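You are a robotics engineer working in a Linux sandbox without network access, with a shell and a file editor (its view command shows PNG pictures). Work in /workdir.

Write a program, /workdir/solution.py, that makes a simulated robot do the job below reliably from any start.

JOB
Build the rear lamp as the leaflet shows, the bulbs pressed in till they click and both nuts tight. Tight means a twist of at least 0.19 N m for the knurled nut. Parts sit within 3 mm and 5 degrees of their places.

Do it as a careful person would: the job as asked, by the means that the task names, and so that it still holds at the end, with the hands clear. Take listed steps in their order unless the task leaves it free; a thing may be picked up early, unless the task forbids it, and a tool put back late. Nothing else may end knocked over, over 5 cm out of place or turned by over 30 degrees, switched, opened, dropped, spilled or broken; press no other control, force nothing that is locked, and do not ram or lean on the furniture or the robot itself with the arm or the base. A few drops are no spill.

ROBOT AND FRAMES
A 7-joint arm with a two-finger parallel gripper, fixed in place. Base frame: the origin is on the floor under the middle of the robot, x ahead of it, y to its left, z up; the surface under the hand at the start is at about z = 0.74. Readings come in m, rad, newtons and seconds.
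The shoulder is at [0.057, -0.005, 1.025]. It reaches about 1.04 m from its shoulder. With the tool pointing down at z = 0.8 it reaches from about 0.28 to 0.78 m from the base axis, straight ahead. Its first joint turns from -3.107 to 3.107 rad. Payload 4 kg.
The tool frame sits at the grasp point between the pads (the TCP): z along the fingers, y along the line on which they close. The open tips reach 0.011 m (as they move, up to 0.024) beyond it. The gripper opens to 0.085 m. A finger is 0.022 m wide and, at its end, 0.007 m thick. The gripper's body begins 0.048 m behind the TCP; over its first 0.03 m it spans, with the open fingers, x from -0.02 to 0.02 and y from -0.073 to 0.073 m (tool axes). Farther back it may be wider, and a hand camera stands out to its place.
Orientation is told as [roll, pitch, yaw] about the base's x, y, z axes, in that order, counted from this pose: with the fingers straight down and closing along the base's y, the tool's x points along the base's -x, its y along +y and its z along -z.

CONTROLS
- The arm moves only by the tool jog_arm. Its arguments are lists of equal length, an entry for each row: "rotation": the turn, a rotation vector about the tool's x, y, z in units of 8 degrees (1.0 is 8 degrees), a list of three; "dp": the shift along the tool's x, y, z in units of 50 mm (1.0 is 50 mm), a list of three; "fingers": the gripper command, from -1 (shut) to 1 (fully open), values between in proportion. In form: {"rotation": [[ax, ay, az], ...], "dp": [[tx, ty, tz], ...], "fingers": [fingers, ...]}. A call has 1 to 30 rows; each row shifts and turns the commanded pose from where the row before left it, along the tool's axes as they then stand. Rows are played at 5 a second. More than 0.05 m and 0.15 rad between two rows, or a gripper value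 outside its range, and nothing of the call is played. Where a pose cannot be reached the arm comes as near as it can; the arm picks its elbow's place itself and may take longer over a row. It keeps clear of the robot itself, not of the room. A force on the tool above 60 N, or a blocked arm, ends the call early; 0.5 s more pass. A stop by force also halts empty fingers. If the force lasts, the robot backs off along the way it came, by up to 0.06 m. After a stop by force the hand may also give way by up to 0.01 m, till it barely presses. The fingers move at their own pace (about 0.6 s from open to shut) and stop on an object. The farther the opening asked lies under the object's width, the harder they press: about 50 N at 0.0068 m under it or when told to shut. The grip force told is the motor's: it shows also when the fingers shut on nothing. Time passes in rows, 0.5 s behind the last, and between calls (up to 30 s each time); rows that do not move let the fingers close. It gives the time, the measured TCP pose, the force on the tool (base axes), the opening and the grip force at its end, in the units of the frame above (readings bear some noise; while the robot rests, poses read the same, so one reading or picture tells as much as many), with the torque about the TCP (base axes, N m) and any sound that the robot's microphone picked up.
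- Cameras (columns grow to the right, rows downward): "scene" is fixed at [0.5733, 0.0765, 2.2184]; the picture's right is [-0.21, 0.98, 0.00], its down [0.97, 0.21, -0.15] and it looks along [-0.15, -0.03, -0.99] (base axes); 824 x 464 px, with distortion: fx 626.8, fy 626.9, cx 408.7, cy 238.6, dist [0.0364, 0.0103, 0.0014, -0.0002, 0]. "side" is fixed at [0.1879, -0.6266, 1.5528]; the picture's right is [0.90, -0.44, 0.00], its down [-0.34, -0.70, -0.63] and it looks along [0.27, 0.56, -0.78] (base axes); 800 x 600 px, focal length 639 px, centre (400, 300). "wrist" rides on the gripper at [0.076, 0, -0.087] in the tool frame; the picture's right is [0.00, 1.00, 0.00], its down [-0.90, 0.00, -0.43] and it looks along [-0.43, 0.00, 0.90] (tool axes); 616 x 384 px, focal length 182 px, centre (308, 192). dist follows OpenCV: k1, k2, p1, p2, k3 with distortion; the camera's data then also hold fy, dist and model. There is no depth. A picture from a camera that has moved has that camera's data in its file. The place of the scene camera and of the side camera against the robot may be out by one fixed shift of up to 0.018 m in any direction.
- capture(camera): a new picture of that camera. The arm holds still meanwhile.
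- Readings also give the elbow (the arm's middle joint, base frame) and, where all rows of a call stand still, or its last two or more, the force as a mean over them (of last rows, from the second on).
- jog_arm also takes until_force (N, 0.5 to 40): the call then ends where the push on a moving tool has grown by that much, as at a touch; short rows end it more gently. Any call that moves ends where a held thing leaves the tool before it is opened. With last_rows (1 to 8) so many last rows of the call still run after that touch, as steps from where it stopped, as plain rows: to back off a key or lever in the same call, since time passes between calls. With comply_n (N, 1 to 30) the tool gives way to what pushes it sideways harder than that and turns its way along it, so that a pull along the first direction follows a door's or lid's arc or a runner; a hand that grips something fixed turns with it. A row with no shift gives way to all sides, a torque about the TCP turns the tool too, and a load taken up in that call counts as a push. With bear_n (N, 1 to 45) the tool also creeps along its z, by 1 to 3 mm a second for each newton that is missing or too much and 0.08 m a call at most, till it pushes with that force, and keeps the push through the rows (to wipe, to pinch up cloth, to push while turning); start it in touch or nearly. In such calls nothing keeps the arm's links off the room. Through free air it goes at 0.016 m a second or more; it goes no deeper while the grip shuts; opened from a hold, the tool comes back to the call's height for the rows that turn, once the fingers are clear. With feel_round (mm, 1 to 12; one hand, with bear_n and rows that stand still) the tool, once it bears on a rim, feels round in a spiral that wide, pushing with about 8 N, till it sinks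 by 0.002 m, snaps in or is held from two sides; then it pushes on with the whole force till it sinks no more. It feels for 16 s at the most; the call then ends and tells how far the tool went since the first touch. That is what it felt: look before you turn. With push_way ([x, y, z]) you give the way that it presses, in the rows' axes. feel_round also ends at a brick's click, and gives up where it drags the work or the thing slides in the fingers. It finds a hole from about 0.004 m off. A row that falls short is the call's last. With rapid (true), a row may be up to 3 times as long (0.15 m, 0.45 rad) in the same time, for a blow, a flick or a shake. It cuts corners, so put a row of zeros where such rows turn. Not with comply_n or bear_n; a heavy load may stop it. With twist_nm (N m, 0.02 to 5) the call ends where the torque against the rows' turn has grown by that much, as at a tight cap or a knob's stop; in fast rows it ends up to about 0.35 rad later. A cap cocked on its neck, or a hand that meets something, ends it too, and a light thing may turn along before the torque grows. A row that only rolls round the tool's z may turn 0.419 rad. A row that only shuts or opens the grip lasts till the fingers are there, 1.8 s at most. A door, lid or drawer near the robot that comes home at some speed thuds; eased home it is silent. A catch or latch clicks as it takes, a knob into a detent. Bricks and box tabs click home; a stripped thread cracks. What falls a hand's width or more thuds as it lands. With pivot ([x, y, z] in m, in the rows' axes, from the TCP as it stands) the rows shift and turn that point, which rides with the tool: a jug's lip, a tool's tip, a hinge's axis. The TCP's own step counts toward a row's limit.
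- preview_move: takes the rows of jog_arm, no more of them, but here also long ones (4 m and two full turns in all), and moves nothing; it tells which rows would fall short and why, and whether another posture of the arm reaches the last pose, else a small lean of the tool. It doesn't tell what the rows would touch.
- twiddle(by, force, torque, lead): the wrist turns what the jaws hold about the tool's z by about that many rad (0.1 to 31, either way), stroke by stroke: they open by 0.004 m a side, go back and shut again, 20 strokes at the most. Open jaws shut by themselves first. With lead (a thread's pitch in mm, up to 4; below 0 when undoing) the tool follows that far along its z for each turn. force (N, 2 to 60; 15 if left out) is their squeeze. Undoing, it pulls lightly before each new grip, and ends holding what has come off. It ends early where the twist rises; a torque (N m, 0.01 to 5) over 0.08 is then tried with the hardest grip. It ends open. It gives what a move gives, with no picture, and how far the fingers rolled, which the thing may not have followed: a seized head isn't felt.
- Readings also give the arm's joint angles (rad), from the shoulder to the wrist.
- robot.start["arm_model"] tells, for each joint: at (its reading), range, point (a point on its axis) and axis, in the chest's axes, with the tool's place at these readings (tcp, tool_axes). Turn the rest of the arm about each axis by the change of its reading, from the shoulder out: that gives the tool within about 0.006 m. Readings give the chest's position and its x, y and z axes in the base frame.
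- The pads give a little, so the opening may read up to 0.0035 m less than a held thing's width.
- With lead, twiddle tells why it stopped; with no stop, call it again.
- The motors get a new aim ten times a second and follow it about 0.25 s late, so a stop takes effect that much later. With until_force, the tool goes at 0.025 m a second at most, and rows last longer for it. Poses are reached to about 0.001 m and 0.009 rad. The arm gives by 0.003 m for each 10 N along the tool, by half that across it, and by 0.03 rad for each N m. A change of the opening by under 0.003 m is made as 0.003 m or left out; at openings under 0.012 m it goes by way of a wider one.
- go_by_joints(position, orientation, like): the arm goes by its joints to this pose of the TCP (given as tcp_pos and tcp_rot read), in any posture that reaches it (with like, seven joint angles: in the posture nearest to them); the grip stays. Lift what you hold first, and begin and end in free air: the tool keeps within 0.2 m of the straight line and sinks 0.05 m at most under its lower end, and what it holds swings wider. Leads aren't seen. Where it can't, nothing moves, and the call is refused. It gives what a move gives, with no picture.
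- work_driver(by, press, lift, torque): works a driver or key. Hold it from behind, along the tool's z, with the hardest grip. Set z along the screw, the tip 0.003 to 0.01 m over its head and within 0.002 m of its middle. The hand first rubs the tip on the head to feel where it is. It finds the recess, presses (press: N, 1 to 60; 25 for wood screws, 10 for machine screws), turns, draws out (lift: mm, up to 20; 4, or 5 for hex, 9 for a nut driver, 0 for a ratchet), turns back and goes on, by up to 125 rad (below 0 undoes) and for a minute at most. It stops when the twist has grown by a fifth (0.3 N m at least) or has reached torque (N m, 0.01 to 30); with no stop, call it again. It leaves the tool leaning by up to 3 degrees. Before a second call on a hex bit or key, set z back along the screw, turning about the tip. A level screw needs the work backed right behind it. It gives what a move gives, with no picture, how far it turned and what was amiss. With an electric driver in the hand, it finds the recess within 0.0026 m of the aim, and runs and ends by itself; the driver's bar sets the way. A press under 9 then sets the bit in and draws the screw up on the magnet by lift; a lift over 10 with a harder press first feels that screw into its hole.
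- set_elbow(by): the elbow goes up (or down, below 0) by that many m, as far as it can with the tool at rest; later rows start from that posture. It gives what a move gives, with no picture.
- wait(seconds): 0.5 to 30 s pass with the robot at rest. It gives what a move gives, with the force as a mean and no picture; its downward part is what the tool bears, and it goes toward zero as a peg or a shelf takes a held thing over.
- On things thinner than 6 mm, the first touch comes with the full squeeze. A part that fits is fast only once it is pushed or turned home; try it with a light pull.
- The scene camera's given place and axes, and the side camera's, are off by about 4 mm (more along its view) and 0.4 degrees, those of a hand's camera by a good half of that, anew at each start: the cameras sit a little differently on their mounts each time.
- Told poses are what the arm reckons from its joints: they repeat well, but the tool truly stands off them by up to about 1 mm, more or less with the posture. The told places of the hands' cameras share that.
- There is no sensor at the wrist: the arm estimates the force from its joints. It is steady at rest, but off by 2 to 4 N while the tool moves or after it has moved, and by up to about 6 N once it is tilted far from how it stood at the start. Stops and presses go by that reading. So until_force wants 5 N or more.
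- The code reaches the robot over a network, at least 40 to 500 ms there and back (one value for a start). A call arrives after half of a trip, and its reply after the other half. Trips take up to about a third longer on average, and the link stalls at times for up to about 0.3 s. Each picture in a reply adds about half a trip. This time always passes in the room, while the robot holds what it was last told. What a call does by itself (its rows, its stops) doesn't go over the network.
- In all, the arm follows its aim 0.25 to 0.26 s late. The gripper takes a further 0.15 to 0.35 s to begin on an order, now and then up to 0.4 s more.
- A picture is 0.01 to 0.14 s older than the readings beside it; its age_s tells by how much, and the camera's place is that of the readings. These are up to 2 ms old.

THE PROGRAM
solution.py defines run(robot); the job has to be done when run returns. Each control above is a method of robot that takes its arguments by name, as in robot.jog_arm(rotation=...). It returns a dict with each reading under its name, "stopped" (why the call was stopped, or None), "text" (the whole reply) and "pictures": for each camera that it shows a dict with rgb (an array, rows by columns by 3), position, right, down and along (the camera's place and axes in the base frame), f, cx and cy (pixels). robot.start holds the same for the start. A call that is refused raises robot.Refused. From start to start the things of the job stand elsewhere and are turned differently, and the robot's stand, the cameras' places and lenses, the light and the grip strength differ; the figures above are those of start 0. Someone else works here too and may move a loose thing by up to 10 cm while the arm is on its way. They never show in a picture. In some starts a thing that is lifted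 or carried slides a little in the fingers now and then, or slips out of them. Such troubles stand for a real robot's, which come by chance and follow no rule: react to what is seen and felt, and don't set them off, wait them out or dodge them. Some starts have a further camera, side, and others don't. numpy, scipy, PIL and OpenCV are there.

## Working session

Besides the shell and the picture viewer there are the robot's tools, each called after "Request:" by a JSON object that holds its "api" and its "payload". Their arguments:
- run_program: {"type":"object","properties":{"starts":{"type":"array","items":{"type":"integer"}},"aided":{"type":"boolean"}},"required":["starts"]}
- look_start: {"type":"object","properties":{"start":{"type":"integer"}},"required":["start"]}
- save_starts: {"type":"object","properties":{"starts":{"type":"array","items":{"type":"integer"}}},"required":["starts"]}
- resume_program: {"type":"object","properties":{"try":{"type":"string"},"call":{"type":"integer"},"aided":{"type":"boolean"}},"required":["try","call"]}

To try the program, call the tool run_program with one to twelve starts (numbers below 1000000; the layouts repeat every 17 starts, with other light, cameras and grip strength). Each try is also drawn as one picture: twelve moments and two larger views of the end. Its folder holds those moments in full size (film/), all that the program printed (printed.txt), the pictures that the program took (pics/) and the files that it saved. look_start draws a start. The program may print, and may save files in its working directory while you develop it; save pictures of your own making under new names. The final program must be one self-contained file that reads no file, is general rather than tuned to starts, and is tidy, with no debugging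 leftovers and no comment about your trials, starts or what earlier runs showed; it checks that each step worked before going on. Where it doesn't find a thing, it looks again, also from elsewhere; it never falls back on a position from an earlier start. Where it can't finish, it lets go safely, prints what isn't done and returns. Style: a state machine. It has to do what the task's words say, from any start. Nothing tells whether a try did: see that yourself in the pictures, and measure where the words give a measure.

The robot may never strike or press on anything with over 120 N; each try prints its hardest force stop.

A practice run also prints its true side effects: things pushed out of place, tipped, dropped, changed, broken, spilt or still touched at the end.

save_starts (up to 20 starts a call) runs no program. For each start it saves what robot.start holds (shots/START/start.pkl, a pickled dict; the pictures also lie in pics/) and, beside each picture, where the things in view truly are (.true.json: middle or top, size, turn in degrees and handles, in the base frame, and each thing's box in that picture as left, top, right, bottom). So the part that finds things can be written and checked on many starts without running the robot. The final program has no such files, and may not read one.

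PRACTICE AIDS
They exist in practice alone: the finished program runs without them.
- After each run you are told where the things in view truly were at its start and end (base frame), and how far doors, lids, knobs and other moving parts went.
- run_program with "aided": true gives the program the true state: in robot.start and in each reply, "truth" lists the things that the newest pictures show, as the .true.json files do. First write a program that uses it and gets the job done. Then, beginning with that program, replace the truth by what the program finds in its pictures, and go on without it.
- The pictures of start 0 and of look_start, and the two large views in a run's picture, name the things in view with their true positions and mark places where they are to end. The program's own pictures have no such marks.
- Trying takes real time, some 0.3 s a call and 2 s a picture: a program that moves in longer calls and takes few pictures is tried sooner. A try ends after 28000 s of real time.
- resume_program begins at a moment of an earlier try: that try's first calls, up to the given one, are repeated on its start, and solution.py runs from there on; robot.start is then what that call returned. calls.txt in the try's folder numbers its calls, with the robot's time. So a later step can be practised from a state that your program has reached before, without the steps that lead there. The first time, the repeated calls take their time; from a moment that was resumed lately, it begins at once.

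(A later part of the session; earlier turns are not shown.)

```bash
cd /workdir; cat src/50_bench.py src/55_hand.py
```

```text
# ---------------------------------------------------------------- the bench and what stands on it

CLUTTER = 0.036
FRONT_EDGE = 0.17
LEAFLET_HALF, LEAFLET_DEPTH, LEAFLET_TOP = 0.21, 0.2, 0.275
LEAFLET_BODY = np.vstack([box_corners((0, LEAFLET_DEPTH), (-LEAFLET_HALF, LEAFLET_HALF), (0,)),
                          box_corners((0.08, LEAFLET_DEPTH), (-LEAFLET_HALF, LEAFLET_HALF), (LEAFLET_TOP,))])


def finger_points(opening, width):
    """Points on the open fingers, as low as they come while they close to a width; tool frame."""
    y, tip = opening / 2, tip_reach(width)
    finger = box_corners((-0.012, -0.004, 0.004, 0.012), (y + 0.001, y + 0.009), tip - vec(0, 0.01, 0.02, 0.03))
    return np.vstack([finger, finger * (1, -1, 1)])


def hand_points(opening):
    """Points on the hand behind the fingers, its camera and the wrist; tool frame."""
    y, tip = opening / 2, tip_reach(opening)
    knuckle = np.vstack([box_corners((-0.0135, 0, 0.0135), (y, y + 0.021), (tip - 0.036,)),
                         box_corners((-0.0195, 0, 0.0195), (y + 0.016, y + 0.033), (tip - 0.047,)),
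                         box_corners((-0.02, 0.02), (0.045, 0.073), (-0.08,))])
    palm = box_corners((-0.03, 0, 0.03), (-0.025, 0, 0.025), (-0.05, -0.08))
    camera = Mount().told(box_corners((-0.023, 0, 0.023), (-0.023, 0, 0.023), (0.002, -0.026)))
    boxes = np.vstack([box_corners((-0.06,), (-0.025, 0, 0.025), (-0.11, -0.15)), box_corners((0.085,), (-0.045, 0, 0.045), (-0.18,))])
    wrist = lathe([(0.048, -0.13), (0.048, -0.2), (0.055, -0.26), (0.07, -0.32)])[::6]
    return np.vstack([knuckle, knuckle * (1, -1, 1), palm, camera, boxes, wrist])


class Bench:
    """Knows where the lamp and the leaflet stand and what is on the lamp, and so where the hand may go."""

    def __init__(self):
        self.lamp = None
        self.leaflet = None
        self.fitted = []
        self.plates = []

    @property
    def covered(self):
        """How high the plates on the housing reach."""
        return max([0.0] + [part.seat + part.thickness for part, _ in self.fitted if part in PLATES])

    def standing(self):
        """The bodies of the bulbs, lenses and nuts on the lamp."""
        return [self.lamp(part.body + (x, 0, part.seat)) for part, x in self.fitted if part not in PLATES]

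    def hulls(self):
        """The bodies that are left out when a loose part is looked for."""
        studs = [self.lamp(NUT.body + (x, 0, NUT.seat)) for x in STUDS]
        sockets = [self.lamp(Lens.body + (x, 0, Lens.seat)) for x in SOCKETS]
        return [self.lamp(LAMP_BODY), *studs, *sockets] + ([self.leaflet(LEAFLET_BODY)] if self.leaflet else [])

    def solids(self):
        """The lamp as boxes along its axis: (x, half length, half width, top)."""
        boxes = [(0.0, *LAMP_HALF, self.covered)] + [(x, STUD_R, STUD_R, STUD_TOP) for x in STUDS]
        boxes += [(x, 0.011, 0.011, SOCKET_TOP) for x in SOCKETS]
        for part, x in self.fitted:
            half, _, top = part.body.max(0)
            boxes += [] if part in PLATES else [(x, 0.9 * half, 0.9 * half, part.seat + top)]
        return np.array(boxes)

    def headroom(self, points, floor, margin):
        """How far the lowest of the points is above the floor, the lamp and the leaflet, each grown by margin."""
        ground = np.full(len(points), floor)
        if self.lamp:
            x, y, _ = self.lamp.inv()(points).T[:, :, None]
            at, half_x, half_y, top = self.solids().T
            if margin > 0.01:
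                at, (half_x, half_y), top = 0.0, LAMP_HALF, LAMP_TOP
            inside = (abs(x - at) < half_x + margin) & (abs(y) < half_y + margin)
            ground = np.maximum(ground, (inside * (self.lamp.p[2] + top + min(margin, 0.012))).max(1))
        if self.leaflet:
            x, y, _ = self.leaflet.inv()(points).T
            spare = margin + 0.008
            inside = (abs(y) < LEAFLET_HALF + spare) & (-spare < x) & (x < LEAFLET_DEPTH + spare)
            ground = np.maximum(ground, inside * (TABLE + np.minimum(3.3 * (x + spare), LEAFLET_TOP + spare)))
        return float((points[:, 2] - ground).min())

    def risk(self, tool, opening, width, views):
        """Infinite if the hand would hit something fixed; else grows with its low points not seen over bare bench."""
        fingers, hand = tool(finger_points(opening, width)), tool(hand_points(opening))
        if self.headroom(fingers, TABLE - 0.002, 0.0) < 0 or self.headroom(hand, TABLE + 0.008, 0.005) < 0:
            return math.inf
        points = np.vstack([fingers, hand])
        bare = np.max([view.tint_at("bench", points) for view in views] or [np.ones(len(points))], axis=0)
        blocked = 0.6 * ramp(bare, 0.5, 0.2) * ramp(points[:, 2] - TABLE, CLUTTER + 0.004, 0.012)
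        for plate in self.plates:
            local = plate.inv()(points)
            blocked += ramp((PLATE_HALF - abs(local[:, :2])).min(1), 0.0, 0.003) * (local[:, 2] < 0.012)
        return float(blocked.sum())

    def overhang(self, path):
        """How many poses of a path lie out beyond the bench's front edge."""
        return sum(self.lamp.inv()(pose.p)[1] > FRONT_EDGE for pose in path)

    def routes(self, start, goal, points, centre):
        """Ways from start to goal that keep the points clear of everything, as low as they can."""
        found = []
        for dip in (0.0, 0.1, 0.3):
            for extra_turns in (0, 1, -1):
                way = [start] + arc(start, goal, centre, dip, extra_turns)
                needs = vec(*(pose.p[2] - min(0, self.headroom(pose(points), TABLE + CLUTTER + 0.012, 0.02)) for pose in way))
                apart = np.maximum(abs(np.subtract.outer(range(len(way)), range(len(way)))) - 1, 0)
                way = [pose.at_height(z) for pose, z in zip(way, (needs - 0.03 * apart).max(1))]
                found.append(line(start, way[0]) + way[1:] + line(way[-1], goal))
        return found

    def lamp_in(self, view):
        """The lamp as this picture shows it, which takes out what the arm's posture adds to the error."""
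        view = view.masked(self.standing())
        sights = [(view, lambda eye: housing_edges(eye, self.covered)),
                  (view.masked([self.lamp(LAMP_BODY), *(self.lamp(part.body + UP * part.seat) for part, _ in self.fitted if part in PLATES)]), jig_edges)]
        seen, fit = fit_pose(sights, self.lamp, [0.0007, 0.0007, 0.0002, STIFF, STIFF, 0.002], (3, 1.5, 1.5))
        return seen if fit.share > 0.5 and fit.count > 25 else self.lamp

    def locate_fallen(self, views, part, near, radius=0.13):
        """The pose of such a part in any attitude, also on top of other things, from two close pictures."""
        views = [view.masked(self.standing() + [self.leaflet(LEAFLET_BODY)]) for view in views]
        spots = [(score * min(part.colour_share(view, spot @ part.attitudes[0]) for view in views), spot)
                 for height in np.arange(0.008, 0.085, 0.007)
                 for score, spot in part.blob.find(views[0], flat(near) + UP * (TABLE + height), radius)]
        guesses = [spot @ attitude for _, spot in sorted(spots, key=lambda entry: -entry[0])[:6] for attitude in part.attitudes]
        sights = [(view, part.edges) for view in views]
        rough = sorted((fit_pose(sights, guess, part.tumble, (6, 3, 1.5)) for guess in guesses), key=lambda entry: -entry[1].count)
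        fits = [fit_pose(sights, pose, part.tumble, (3, 2, 1.5, 1.5)) for pose, _ in rough[:8]]
        fits = [(pose, fit) for pose, fit in fits
                if all(looks_right(view, part, pose, fit, 0.5) for view in views) and self.headroom(pose(part.body), TABLE, 0.0) > -0.004]
        return best_fit(fits)[0] if fits else None


def fit_held(view, part, holds):
    """Finds a part anew in the hand, given the poses that it has had there.

    Returns its pose (None if it does not show), and whether it has slid or swivelled to a new one.
    """
    across = view.tool.R[:, 1]
    ahead = unit(np.cross(across, UP))
    pads = Pose(view.tool(UP * (tip_reach(view.width) - PAD_DEPTH)), np.array([ahead, across, np.cross(ahead, across)]).T)

    def fit_from(hold, start, sigma, reaches):
        between = pads.inv() @ view.tool @ hold
        fit = fit_edges([(view, part.edges, lambda x: (pads.nudged(start + x) @ between, None))], sigma, reaches)
        return view.tool.inv() @ pads.nudged(start + fit.x) @ between, fit

    firm = best_fit(fit_from(hold, np.zeros(6), (0.0006, 0.0002, 0.001, 0.01, 0.005, 0.005), (3, 1.5, 1.5)) for hold in holds)
    loose = best_fit(fit_from(holds[0], vec(0, 0, -down, 0, swivel, 0), (0.001, 0.0003, 0.003, 0.02, 0.06, 0.01), (5, 3, 1.5, 1.5))
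                     for down in (0.002, 0.007, 0.012, 0.017) for swivel in part.swivels)
    slid = loose[1].count > 1.12 * firm[1].count + 4
    pose, fit = loose if slid else firm
    return (pose, slid) if fit.share > 0.45 else (None, False)


def best_fit(fits):
    return max(fits, key=lambda entry: entry[1].count)


def looks_right(view, part, pose, fit, least=0.55):
    return fit.share > least and fit.count > 36 * least and part.colour_share(view, pose) > 0.8 * least


def seen_again(view, part, pose, least=0.38):
    """The part's pose refined in a new picture; None if it is not there."""
    pose, fit = fit_pose([(view, part.edges)], pose, part.play, (4, 3, 1.5, 1.5))
    return pose if looks_right(view, part, pose, fit, least) else None


def locate(view, part, near, radius=0.13):
    """The pose of such a part as it lies ready near a point, from a close picture; None if there is none."""
    found = []
    for score, spot in part.stencil.find(view, flat(near) + UP * (TABLE + part.plan_height), radius, leniency=0.4):
        fits = [(*fit_pose([(view, part.edges)], guess, sigma), trust) for guess, sigma, trust in part.guesses(spot)]
        pose, fit, _ = max(fits, key=lambda entry: entry[1].count * entry[2])
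        if looks_right(view, part, pose, fit):
            found.append((fit.share + score - norm(flat(pose.p - near)), pose))
    return max(found, key=lambda entry: entry[0])[1] if found else None


def seen_in_place(view, part, place):
    """The pose of a part that is in a place on the lamp or straight above it; None if the picture shows none."""
    pose, fit = best_fit(fit_pose([(view, part.edges)], place.raised(by), (0.001, 0.001, 0.002, 0.02, 0.02, 0.01), (4, 3, 1.5, 1.5))
                         for by in (0.0, 0.005, 0.01))
    return pose if looks_right(view, part, pose, fit, 0.5) else None


# ---------------------------------------------------------------- the hand with its camera

HIGH = 1.12
LOOKING = 0.078


class Hand:
    """Moves the arm round the bench, carries a part and takes the pictures."""

    def __init__(self, robot):
        self.robot, self.arm, self.bench, self.mount = robot, Arm(robot), Bench(), Mount()
        self.fixed = {name: np.zeros(3) for name in robot.start["pictures"] if name != "wrist"}
        self.part, self.held, self.holds = None, None, []

    @property
    def carries(self):
        return self.arm.load_width is not None

    def points(self):
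        own = [finger_points(self.arm.width, self.arm.width), hand_points(self.arm.width)]
        return np.vstack(own + ([self.held(self.part.body)] if self.carries else []))

    def azimuth(self, point):
        return bearing(point - self.arm.kin.shoulder)

    def routes(self, goal):
        """The ways to a pose, best first; a load is kept over the bench."""
        routes = self.bench.routes(self.arm.aim, goal, self.points(), self.arm.kin.shoulder)
        return sorted(routes, key=lambda route: len(route) + (10 * self.bench.overhang(route) if self.carries else 0))

    def go(self, goal):
        """Travels to a pose over everything that stands on the bench."""
        arm = self.arm
        least = min(0.1, arm.kin.margin(arm.joints) - 0.02)
        route = next((route for route in self.routes(goal) if arm.kin.follow(route, arm.joints) > least), None)
        if route and not arm.play(route) and "force" in arm.stopped:
            raise Trouble("the hand met something on its way")
        if arm.miss(goal) > 0.015:
            self.rise()
            arm.repose(self.lookout(self.azimuth(goal.p)))
            arm.play(max(self.routes(goal), key=lambda route: min(0.1, arm.kin.follow(route, arm.joints))))
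        if arm.miss(goal, 0.0) > 0.002:
            arm.aim = arm.pose
            arm.move(goal)
        if arm.miss(goal) > 0.008:
            raise Trouble("a pose could not be reached")

    def rise(self):
        """Goes up clear of the bench and draws in."""
        arm = self.arm
        arm.move(arm.aim.at_height(max(arm.aim.p[2], TABLE + 0.12)))
        outwards = flat(arm.aim.p - arm.kin.shoulder)
        arm.move(arm.aim.shifted(-unit(outwards) * max(0.0, norm(outwards) - 0.5)).at_height(HIGH))

    def lookout(self, azimuth):
        return Pose(flat(self.arm.kin.shoulder) + 0.4 * heading(azimuth) + UP * HIGH, tool_axes(azimuth + math.pi, -0.5))

    def straight_down(self, point):
        return Pose(point, tool_axes(self.azimuth(point) + math.pi))

    def look(self):
        self.arm.rest()
        return View(self.robot.capture(camera="wrist")["pictures"]["wrist"], self.arm.width, self.mount)

    def look_round(self):
        """New pictures from the fixed cameras, by name, with the arm left out."""
        views = {}
        for name, shift in self.fixed.items():
            views[name] = View(self.robot.capture(camera=name)["pictures"][name]).masked(self.arm.hulls())
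            views[name].camera = views[name].told.shifted(shift)
        return views

    def viewpoint(self, target, distance, yaw, pitch, slant):
        """The tool's pose that puts the camera at a distance from a target, looking down at that slant."""
        sight = tool_axes(yaw, slant)[:, 2]
        return Pose(target - distance * sight, tool_axes(yaw, pitch)) @ Pose(-CAMERA_AT)

    def look_from(self, options):
        """Takes a picture from the best of some (cost, pose); None if the hand can be at none of them."""
        points = self.points()
        clear = [(cost, self.arm.kin.ease(pose), pose) for cost, pose in options
                 if self.bench.headroom(pose(points), TABLE + CLUTTER + 0.012, 0.015) > 0]
        rated = [(cost - ease, pose) for cost, ease, pose in clear if ease > 0]
        if not rated:
            return None
        self.go(min(rated, key=lambda entry: entry[0])[1])
        return self.look()

    def look_at(self, target, distance=0.2):
        """Looks at a point from above, as straight down as it can."""
        outwards = self.azimuth(target) + math.pi
        return self.look_from([(abs(slant) + 0.3 * abs(swivel) + 5 * farther,
                                self.viewpoint(target, distance + farther, outwards + swivel, pitch, slant))
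                               for swivel in (0.0, 0.8, -0.8, 1.6, -1.6) for farther in (0.0, 0.04)
                               for pitch, slant in ((-0.35, 0.0), (0.0, 0.1), (-0.6, -0.3), (-0.85, -0.5), (0.0, 0.4), (0.3, 0.4))])

    def look_from_beside(self):
        """Looks at the same place as before, from a hand's width to one side."""
        return self.look_from([(5 * (higher - abs(aside)), (self.arm.aim @ Pose((0, aside, 0))).raised(higher))
                               for aside in (0.09, -0.09, 0.05, -0.05) for higher in (0.0, 0.04)])

    def look_at_load(self):
        """Takes a picture and finds the carried part in the hand anew; returns the view with the part left out."""
        view = self.look()
        held, slid = fit_held(view, self.part, self.holds)
        self.held = held or self.held
        if slid:
            self.holds.append(held)
        return view.masked([(view.tool @ self.held)(self.part.body)])

    def close(self, part, pose, grasp):
        """Shuts the fingers on a part, which squares it up between the pads."""
        arm = self.arm
        arm.grip(max(0.0, grasp.width - part.squeeze))
        if not arm.grips(grasp.width):
            raise Trouble(f"the fingers did not close on the {part.name}")
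        error = arm.pose.inv() @ grasp.tool
        self.held = Pose(error.p * (1, 0, 1), turn(turn_of(error.R) * (0, 1, 0))) @ grasp.tool.inv() @ pose
        self.part, self.holds, arm.load_width = part, [self.held], arm.width

    def let_go(self, gap=0.006):
        self.arm.grip(min(OPEN, self.arm.width + 2 * gap))
        self.arm.move(self.arm.aim.raised(0.06), 0.02)

    def set_down(self):
        """Lowers whatever is between the fingers till it bears on something, and lets go."""
        self.arm.load_width = None
        self.arm.feel(TABLE + 0.005, 0.004)
        self.let_go(0.008)
```

```bash
cd /workdir; cat src/60_job.py
```

```text
# ---------------------------------------------------------------- the state machine

MOST_TROUBLES, MOST_TAKES = 10, 14
LOOKOUTS = (-0.35, 1.4)
NUDGES = ((0, 0), (1, 0), (-1, 0), (2, 0), (0, 0.7), (0, -0.7), (3, 0))
THREAD, RUN_DOWN = 0.001, 35.0
TORQUES, TIGHT = (0.4, 0.3, 0.25), 0.25


class Stuck(Trouble):
    """The job cannot be finished."""


class Job:
    """Each state is a method that does one thing, checks it and returns the next state.

    survey -> calibrate -> for each part: find -> plan -> take -> bring -> insert -> check -> tighten -> withdraw -> report.
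    A bulb is pressed and a nut run down after insert; a part that cannot be fitted as it lies is first drawn near or
    laid down elsewhere. After a trouble, recover frees the hand and goes on at the state noted in resume.
    """

    def __init__(self, robot):
        self.hand = Hand(robot)
        self.arm, self.bench, self.kin = self.hand.arm, self.hand.bench, self.hand.arm.kin
        self.resume = self.survey
        self.tight = False
        self.troubles, self.takes, self.fittings = 0, 0, 0
        self.survey_views, self.hints, self.failed_grasps = [], [], []
        self.pose, self.view, self.choice, self.resting_place = None, None, None, None

    @property
    def part(self):
        return STEPS[len(self.bench.fitted)][0]

    @property
    def x(self):
        return STEPS[len(self.bench.fitted)][1]

    def run(self, state):
        while state:
            try:
                state = state()
            except (Trouble, ArithmeticError, LookupError, ValueError, cv2.error) as trouble:
                state = self.after(state, trouble)

    def after(self, state, trouble):
        """The state that follows a trouble."""
        print(f"trouble: {trouble}")
        self.troubles += 1
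        if state in (self.give_up, self.withdraw):
            return self.withdraw if state == self.give_up else self.report
        if isinstance(trouble, Slip):
            self.hints = [self.arm.pose.p] + [self.arm.pose.p + 0.13 * heading(angle) for angle in FULL_TURN[::2]]
        return self.give_up if isinstance(trouble, Stuck) or self.troubles > MOST_TROUBLES else self.recover

    def begin_step(self):
        self.troubles, self.takes, self.hints, self.failed_grasps = 0, 0, [], []
        self.resume = self.find if len(self.bench.fitted) < len(STEPS) else self.tighten
        return self.resume

    def end_step(self):
        self.bench.fitted.append((self.part, self.x))
        return self.begin_step

    # ------------------------------------------------------------ getting to know the bench

    def survey(self):
        """Finds the housing roughly, from two places of the arm."""
        self.arm.grip(LOOKING)
        self.hand.rise()
        here = self.hand.azimuth(self.arm.pose.p)
        self.survey_views = []
        for azimuth in sorted(LOOKOUTS, key=lambda angle: abs(angle - here)):
            self.arm.repose(self.hand.lookout(azimuth + 0.15 * (self.troubles % 4)))
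            self.survey_views += [("wrist", self.hand.look()), *self.hand.look_round().items()]
        middle = flat(self.kin.shoulder) + UP * (TABLE + HOUSING_TOP)
        found = [spot for _, view in self.survey_views for spot in HOUSING_STENCIL.find(view, middle, 0.7)]
        if not found:
            raise Trouble("the housing is not in sight")
        lamp = max(found, key=lambda spot: spot[0])[1]
        amber_left = np.cross(lamp.p - middle, lamp.R[:, 0])[2] > 0
        self.bench.lamp = upright(lamp.p, lamp.yaw + (0 if amber_left else math.pi))
        self.find_leaflet()
        return self.calibrate

    def find_leaflet(self):
        behind = self.bench.lamp.at_height(TABLE) @ upright((0, -0.25, 0), -math.pi / 2)
        yaws = behind.yaw + np.radians(np.arange(-40, 41, 4))
        found = [spot for _, view in self.survey_views for spot in LEAFLET_STENCIL.find(view, behind.p, 0.25, yaws)]
        if not found:
            raise Trouble("the leaflet is not in sight")
        self.bench.leaflet = max(found, key=lambda spot: spot[0])[1]

    def calibrate(self):
        """Measures the housing from close by, and with it how the cameras truly sit."""
        hand, lamp = self.hand, self.bench.lamp
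        hand.mount = Mount()
        view = hand.look_at(lamp.p, 0.22)
        spots = view and HOUSING_STENCIL.find(view, lamp.p, 0.06, lamp.yaw + np.radians(np.arange(-10, 11, 2)))
        if not spots:
            raise Trouble("the housing is not where it seemed to be")
        lamp, views = spots[0][1], []
        for swivel, pitch, slant in ((0.0, 0.3, 0.6), (0.0, 0.0, 0.1), (math.pi / 2, 0.0, 0.1)):
            hand.go(hand.viewpoint(lamp.p, 0.17, lamp.yaw + math.pi / 2 + swivel, pitch, slant))
            views.append(hand.look())
        hand.mount.true, lamp, fit = calibrate(views, hand.mount, lamp)
        if fit.share < 0.6:
            raise Trouble("the housing could not be measured")
        self.bench.lamp = lamp
        for name in hand.fixed:
            views = [view for camera, view in self.survey_views if camera == name]
            spots = [spot for view in views for spot in HOUSING_STENCIL.find(view, lamp.p, 0.04)]
            if spots:
                hand.fixed[name] += flat(lamp.p - max(spots, key=lambda spot: spot[0])[1].p)
            for view in views:
                view.camera = view.told.shifted(hand.fixed[name])
        self.find_leaflet()
        self.survey_views = []
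        return self.begin_step

    # ------------------------------------------------------------ finding a part

    def spots(self, views, leniency):
        middle = self.bench.lamp.at_height(TABLE + self.part.plan_height).p
        found = [spot for view in views
                 for spot in self.part.stencil.find(view.masked(self.bench.hulls()), middle, 0.7, leniency=leniency)]
        return [spot.p for _, spot in sorted(found, key=lambda spot: -spot[0]) if norm(flat(spot.p - self.kin.shoulder)) < 1.05]

    def leads(self):
        """Places where the part may be, likeliest first; each source is asked only when those before are used up."""
        hand, lamp = self.hand, self.bench.lamp
        yield from self.hints
        yield from self.spots(hand.look_round().values(), 1.5)[:2]
        for swivel in (1.0, -1.0):
            hand.go(hand.lookout(hand.azimuth(lamp.p) + swivel))
            yield from self.spots([hand.look(), *hand.look_round().values()], 1.0)[:3]
        for y, along in ((0.13, np.arange(0.4, -0.7, -0.2)), (-0.12, np.arange(-0.6, 0.5, 0.2)), (0.0, np.arange(0.5, -0.6, -0.2))):
            yield from (lamp((x, y, 0)) for x in along)

    def sight(self, lead):
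        """The part's pose from a close look near a lead. After a trouble it may lie anyhow, so two looks are taken."""
        self.view = self.hand.look_at(flat(lead) + UP * (TABLE + 0.01))
        pose = self.view and locate(self.view.masked(self.bench.hulls()), self.part, lead)
        second = self.troubles and self.view and self.hand.look_from_beside()
        if not second:
            return pose
        again = pose and seen_again(second, self.part, pose, 0.5)
        if again and norm(again.p - pose.p) < 0.0025:
            return pose
        return self.bench.locate_fallen([self.view, second], self.part, lead)

    def find(self):
        """Goes from lead to lead till the hand camera shows the part."""
        self.resume = self.find
        self.arm.grip(LOOKING)
        visited = []
        for lead in self.leads():
            while all(norm(flat(lead - place)) > 0.03 for place in visited):
                visited.append(lead)
                self.pose = self.sight(lead)
                if self.pose and norm(flat(self.pose.p - lead)) < 0.05:
                    self.hints = [self.pose.p]
                    return self.rest_of_step(self.bench.lamp) or self.plan
                lead = self.pose.p if self.pose else lead
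        raise (Stuck if self.troubles > 3 else Trouble)(f"the {self.part.name} is not in sight")

    # ------------------------------------------------------------ taking a part

    def fittings_for(self, held):
        """The ways to set the part on the lamp from this hold, as (ease, turn), best first."""
        found = []
        for yaw in self.part.seat_yaws(held):
            tool = self.bench.lamp @ upright((self.x, 0, self.part.entry), yaw) @ held.inv()
            if self.bench.headroom(tool(hand_points(0.04)), TABLE + CLUTTER, -0.01) > 0:
                found.append((self.kin.ease(tool) + 0.02 * self.kin.margin(self.kin.posture(tool)), yaw))
        return sorted((entry for entry in found if entry[0] > 0.1), reverse=True)

    def rated_grasps(self):
        """The grasps that the arm can make on the part as it lies, as (cost, number, direct), cheapest first."""
        rated = []
        for number, grasp in enumerate(self.part.grasps(self.pose)):
            cost = grasp.cost + self.bench.risk(grasp.tool, grasp.opening, grasp.width, [self.view])
            cost += 2 * sum(norm(tool.p - grasp.tool.p) + 0.05 * norm(tool.R - grasp.tool.R) < 0.015 for tool in self.failed_grasps)
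            ease = min(self.kin.ease(grasp.tool.raised(by)) for by in (0.0, 0.06)) if cost < math.inf else -1
            if ease > 0:
                direct = grasp.direct and bool(self.fittings_for(grasp.tool.inv() @ self.pose))
                rated.append((cost + 1 - ease + (0 if direct else 3), number, direct))
        return sorted(rated)

    def handy(self, pose, views=()):
        """Whether a part that lay like this could be taken with ease and fitted from that hold."""
        return any(grasp.direct and grasp.cost + self.bench.risk(grasp.tool, grasp.opening, grasp.width, views) < 0.7
                   and self.kin.ease(grasp.tool) > 0.5 and self.fittings_for(grasp.tool.inv() @ pose)
                   for grasp in self.part.grasps(pose) if grasp.cost < 0.5)

    def place_on_rails(self):
        """Where a plate that lies too far out on the rails could be drawn to; None if it is not on them."""
        lamp, pose = self.bench.lamp, self.pose
        along = lamp.inv()(pose.p)[0]
        level = upright(pose.p, pose.yaw).at_height(TABLE + RAIL_TOP)
        places = [level.shifted(-distance * lamp.R[:, 0]) for distance in np.arange(0.06, along - 0.24, 0.02)]
        on_rails = TABLE + 0.003 < pose.p[2] < TABLE + RAIL_TOP + 0.003
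        return next((place for place in places if on_rails and self.handy(place)), None)

    def bare_places(self, R, views):
        """Poses in which the part, turned like R and then about the vertical, lies on bare bench; nearest first."""
        middle = self.part.body.mean(0)
        shape = (self.part.body - middle) @ R.T
        around = np.vstack([(shape * (1, 1, 0) + 0.035 * heading(angle)) * scale for angle in FULL_TURN for scale in (0.5, 1.0)])
        spots = self.bench.lamp.at_height(TABLE)(box_corners(np.arange(-0.66, 0.5, 0.03), np.arange(-0.24, 0.125, 0.03), (0,)))
        spots = [spot for spot in spots if 0.3 < norm(flat(spot - self.kin.shoulder)) < 0.75]
        for spot in sorted(spots, key=lambda spot: norm(spot - self.pose.p)):
            for yaw in sorted(wrap(FULL_TURN), key=abs):
                if np.max([view.tint_at("bench", upright(spot, yaw)(around)) for view in views], axis=0).min() > 0.5:
                    yield upright(spot - UP * shape[:, 2].min(), yaw) @ Pose(-R @ middle, R)

    def place_on_bench(self, grasp, views):
        """Where the part could be laid down from this grasp, to be taken better; None if nowhere."""
        R = self.part.righting(self.pose, grasp.tool.R[:, 1]) @ self.pose.R
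        hold = self.pose.inv() @ grasp.tool
        lowest_of_hand = (hold(hand_points(grasp.opening)) @ R[2]).min() - (self.part.body @ R[2]).min()
        for place in itertools.islice(self.bare_places(R, views), 150 if lowest_of_hand > 0.008 else 0):
            tool = place @ hold
            if self.kin.ease(tool) > 0.3 and self.bench.risk(tool, grasp.opening, grasp.width, views) < 1.0:
                if self.handy(self.part.lying(place), views):
                    return place
        return None

    def plan(self):
        """Chooses the grasp; where none leads to the lamp, also a place to bring the part to for a better one."""
        self.takes += 1
        if self.takes > MOST_TAKES:
            raise Stuck(f"the {self.part.name} cannot be fitted")
        others = [plate for plate in PLATES if self.part in PLATES and PLATES.index(plate) > PLATES.index(self.part)]
        self.bench.plates = list(filter(None, (locate(self.view, plate, self.pose.p, 0.16) for plate in others)))
        views = None
        for _, self.choice, direct in self.rated_grasps()[:40]:
            grasp = self.part.grasps(self.pose)[self.choice]
            if direct:
                self.resting_place = None
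                return self.take
            if grasp.width:
                views = views or [view.masked(self.bench.hulls()) for view in (self.view, *self.hand.look_round().values())]
            self.resting_place = self.place_on_bench(grasp, views) if grasp.width else self.place_on_rails()
            if self.resting_place:
                return self.take if grasp.width else self.draw_near
        raise Trouble(f"no way to take the {self.part.name}")

    def confirm(self):
        """Checks that the part is still where it was seen; returns the chosen grasp for its refined pose."""
        pose = seen_again(self.hand.look(), self.part, self.pose)
        if pose is None:
            raise Trouble(f"the {self.part.name} is no longer where it was")
        self.pose = pose
        return self.part.grasps(pose)[self.choice]

    def reach_for(self, short):
        """Lowers the fingers to the chosen grasp, or to within short of it."""
        hand, arm = self.hand, self.arm
        grasp = self.part.grasps(self.pose)[self.choice]
        top = max(TABLE + CLUTTER, self.pose(self.part.body)[:, 2].max())
        above = grasp.tool.raised(top + 0.012 - grasp.tool(finger_points(grasp.opening, grasp.opening))[:, 2].min())
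        arm.opening = grasp.opening
        hand.go(above)
        grasp = self.confirm()
        arm.move(grasp.tool.at_height(above.p[2]))
        arm.feel(grasp.tool.p[2], 0.005, 7.0)
        if arm.pose.p[2] > grasp.tool.p[2] + short:
            self.failed_grasps.append(grasp.tool)
            raise Trouble(f"something is in the way at the {self.part.name}")

    def take(self):
        """Lowers the open fingers round the part, closes them and lifts it."""
        hand, arm = self.hand, self.arm
        self.reach_for(0.002)
        grasp = self.confirm()
        arm.settle(grasp.tool)
        self.failed_grasps.append(grasp.tool)
        hand.close(self.part, self.pose, grasp)
        if not arm.move(arm.aim.raised(0.03), 0.005, until_force=15.0):
            hand.set_down()
            raise Trouble(f"the {self.part.name} does not come free")
        self.failed_grasps.pop()
        self.fittings = 0
        return self.lay_down if self.resting_place else self.bring

    def draw_near(self):
        """Hooks the closed fingers into the plate's middle window and draws it along the rails."""
        arm = self.arm
        self.reach_for(0.007)
        self.failed_grasps.append(arm.aim)
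        way = flat(self.resting_place.p - self.pose.p)
        arm.move(arm.aim.shifted(way + 0.012 * unit(way) + 0.001 * UP), 0.005, until_force=20.0)
        arm.move(arm.aim.shifted(-0.008 * unit(way)), 0.004)
        arm.move(arm.aim.raised(0.06), 0.01)
        self.hints = [self.resting_place.p]
        return self.find

    def lay_down(self):
        """Sets the carried part on its resting place."""
        self.hand.go((self.resting_place @ self.hand.held.inv()).raised(0.03))
        self.hand.set_down()
        self.hints = [self.resting_place.p]
        return self.find

    # ------------------------------------------------------------ fitting a part

    def bring(self):
        """Carries the part to the lamp and lines it up just above its place; each new go aims a little beside the last."""
        hand, arm, part = self.hand, self.arm, self.part
        self.resume, self.hints = self.press if part is BULB else self.check, [self.bench.lamp((self.x, 0, 0))]
        ways = self.fittings_for(hand.held)
        if not ways or self.fittings >= len(NUDGES):
            raise Trouble(f"the {part.name} does not go on from this hold")
        place = upright((self.x, 0, 0), ways[0][1])
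        hover = place.raised(LAMP_TOP + 0.014)
        hand.go(self.bench.lamp @ hover.shifted(vec(0, part.aside, 0)) @ hand.held.inv())
        lamp = self.bench.lamp_in(hand.look_at_load())
        arm.move(lamp @ hover @ hand.held.inv())
        nudge = turn(UP * arm.aim.yaw) @ vec(*NUDGES[self.fittings], 0) * part.nudge
        entry = (lamp @ place.raised(part.entry)).shifted(nudge)
        arm.move(entry @ hand.held.inv(), 0.005, until_force=7.0)
        hand.look_at_load()
        arm.settle(entry @ hand.held.inv(), part.lever)
        self.fittings += 1
        return self.insert

    def height(self):
        """How far the carried part's underside is above the housing's top, where it is highest."""
        return (self.bench.lamp.inv() @ self.arm.pose @ self.hand.held)(self.part.foot)[:, 2].max()

    def insert(self):
        """Lowers the part by feel; if it does not go deep enough, draws it out for another go."""
        hand, arm, part = self.hand, self.arm, self.part
        start = arm.aim
        offset = start.p[2] - self.height()
        if arm.feel(offset + max(part.aim, part.entry - 0.01), 0.001) and part.aim < part.entry - 0.01:
            arm.feel(offset + part.aim, 0.003 if part.entry - part.aim > 0.02 else 0.001)
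        if part is BULB and part.enough < self.height() < SOCKET_TOP - 0.002:
            arm.feel(offset + part.aim, 0.001)
        if part in PLATES:
            hand.look_at_load()
        if self.height() > part.enough:
            arm.move(start, 0.005)
            return self.bring
        if part is NUT:
            arm.load_width = None
            return self.run_down
        hand.let_go()
        return self.resume

    def press(self):
        """Pushes the bulb home with the closed finger tips, till it clicks."""
        hand, arm = self.hand, self.arm
        self.resume = self.press
        home = self.bench.lamp((self.x, 0, BULB_TOP + tip_reach(0.0)))
        arm.opening = 0.0
        hand.go(hand.straight_down(home + UP * 0.022))
        arm.heard = ""
        if arm.feel(home[2] - 0.004, 0.002):
            self.resume = self.find
            raise Trouble("there is no bulb in the socket")
        was_home = arm.pose.p[2] < home[2]
        arm.press(52.0)
        clicked = bool(arm.heard)
        arm.move(arm.aim.raised(0.04), 0.02)
        if not clicked and not (was_home and self.troubles):
            raise Trouble("the bulb did not click")
        return self.end_step

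    def straddle(self, x, height):
        """Sets the open fingers round the nut on a stud, which stands that far above its seat."""
        hand, arm = self.hand, self.arm
        tool = hand.straight_down(self.bench.lamp((x, 0, NUT.seat + height + 0.006 + tip_reach(2 * NUT_R))))
        arm.opening = 2 * (NUT_R + NUT.gap)
        hand.go(tool.raised(0.035))
        arm.feel(tool.p[2], 0.005, 7.0)
        if arm.pose.p[2] > tool.p[2] + 0.003:
            raise Trouble("something is in the way at a nut")
        arm.settle(tool)

    def screw(self, angle, torque):
        """Turns the nut between the fingers by up to that angle; returns the twist at which it stopped, else 0."""
        arm = self.arm
        while angle > 0.5:
            arm.call("twiddle", by=min(angle, 31.0), force=15, torque=torque, lead=1000 * THREAD)
            arm.opening = arm.width
            if arm.stopped:
                told = re.search(r"(\d+\.\d+) N m", arm.stopped)
                return float(told[1]) if told else torque if "rose to the torque" in arm.stopped else 0.0
            angle -= max(arm.reply["fingers rolled"], 1.0)
        return 0.0

    def run_down(self):
        """Runs the nut down to just above the bezel; drawn up alone, it would tip the bezel."""
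        self.screw(RUN_DOWN, TIGHT)
        self.hand.let_go(0.004)
        return self.check

    def run_down_further(self):
        """Takes hold of a nut that stands high on its stud and runs it down."""
        self.resume = self.check
        self.takes += 1
        if self.takes > MOST_TAKES:
            raise Stuck("a nut does not run down its stud")
        height = self.bench.lamp.inv()(self.pose.p)[2] - NUT.seat
        self.straddle(self.x, height)
        self.screw(2 * math.pi * (height - 0.001) / THREAD, TIGHT)
        self.hand.let_go(0.004)
        return self.check

    def rest_of_step(self, lamp):
        """The state that is left to do for the part as it was last seen; None unless it is on its way into its place."""
        off = (lamp @ Pose((self.x, 0, self.part.seat))).inv() @ self.pose
        if norm(flat(off.p)) > 0.003 or off.R[2, 2] < math.cos(0.06) or off.p[2] < -0.004:
            return None
        if self.part is BULB:
            return self.press
        return self.end_step if off.p[2] < 0.004 else self.run_down_further if self.part is NUT else None

    def check(self):
        """Looks whether the part sits in its place, from up to three sides."""
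        hand, part = self.hand, self.part
        for look in (hand.look, lambda: hand.look_at(self.bench.lamp((self.x, 0, part.seat)), 0.18), hand.look_from_beside):
            view = look()
            lamp = view and self.bench.lamp_in(view.masked([self.bench.lamp(part.body + (self.x, 0, part.seat))]))
            self.pose = view and seen_in_place(view, part, lamp @ Pose((self.x, 0, part.seat)))
            state = self.pose and self.rest_of_step(lamp)
            if state:
                return state
            self.arm.grip(LOOKING)
        self.resume = self.find
        raise Trouble(f"the {part.name} is not in its place")

    def draw_up(self, x):
        """Turns a nut till the twist says that it is tight; returns how far the fingers rolled at the last."""
        self.straddle(x, 0.0)
        if not any(self.screw(14.0, torque) >= TIGHT for torque in TORQUES):
            raise Trouble("a nut does not get tight")
        rolled = self.arm.reply["fingers rolled"]
        self.hand.let_go(0.004)
        return rolled

    def tighten(self):
        """Draws the nuts up in turn, then again, since each may ease the other."""
        for repeat in range(3):
            if max([self.draw_up(x) for x in STUDS[::-1]]) < 1.0 and repeat:
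                break
        self.tight = True
        return self.withdraw

    # ------------------------------------------------------------ troubles and the end

    def free_hand(self):
        """Puts back what the hand carries, and lifts the fingers clear."""
        hand, arm = self.hand, self.arm
        if hand.carries:
            self.resume, self.resting_place = self.find, self.pose
            self.lay_down()
        elif arm.width > 0.002 and arm.reply["gripper_force"] > 4:
            hand.set_down()
        else:
            arm.move(arm.aim.raised(0.05), 0.02)

    def recover(self):
        self.free_hand()
        return self.resume

    def give_up(self):
        self.free_hand()
        return self.withdraw

    def withdraw(self):
        if self.hand.carries:
            self.hand.set_down()
        self.hand.rise()
        return self.report

    def report(self):
        left = [f"fit the {part.name}" for part, _ in STEPS[len(self.bench.fitted):]] + ([] if self.tight else ["tighten the nuts"])
        print("not done: " + ", ".join(left) if left else "the lamp is built")


def run(robot):
    job = Job(robot)
    job.run(job.survey)
```

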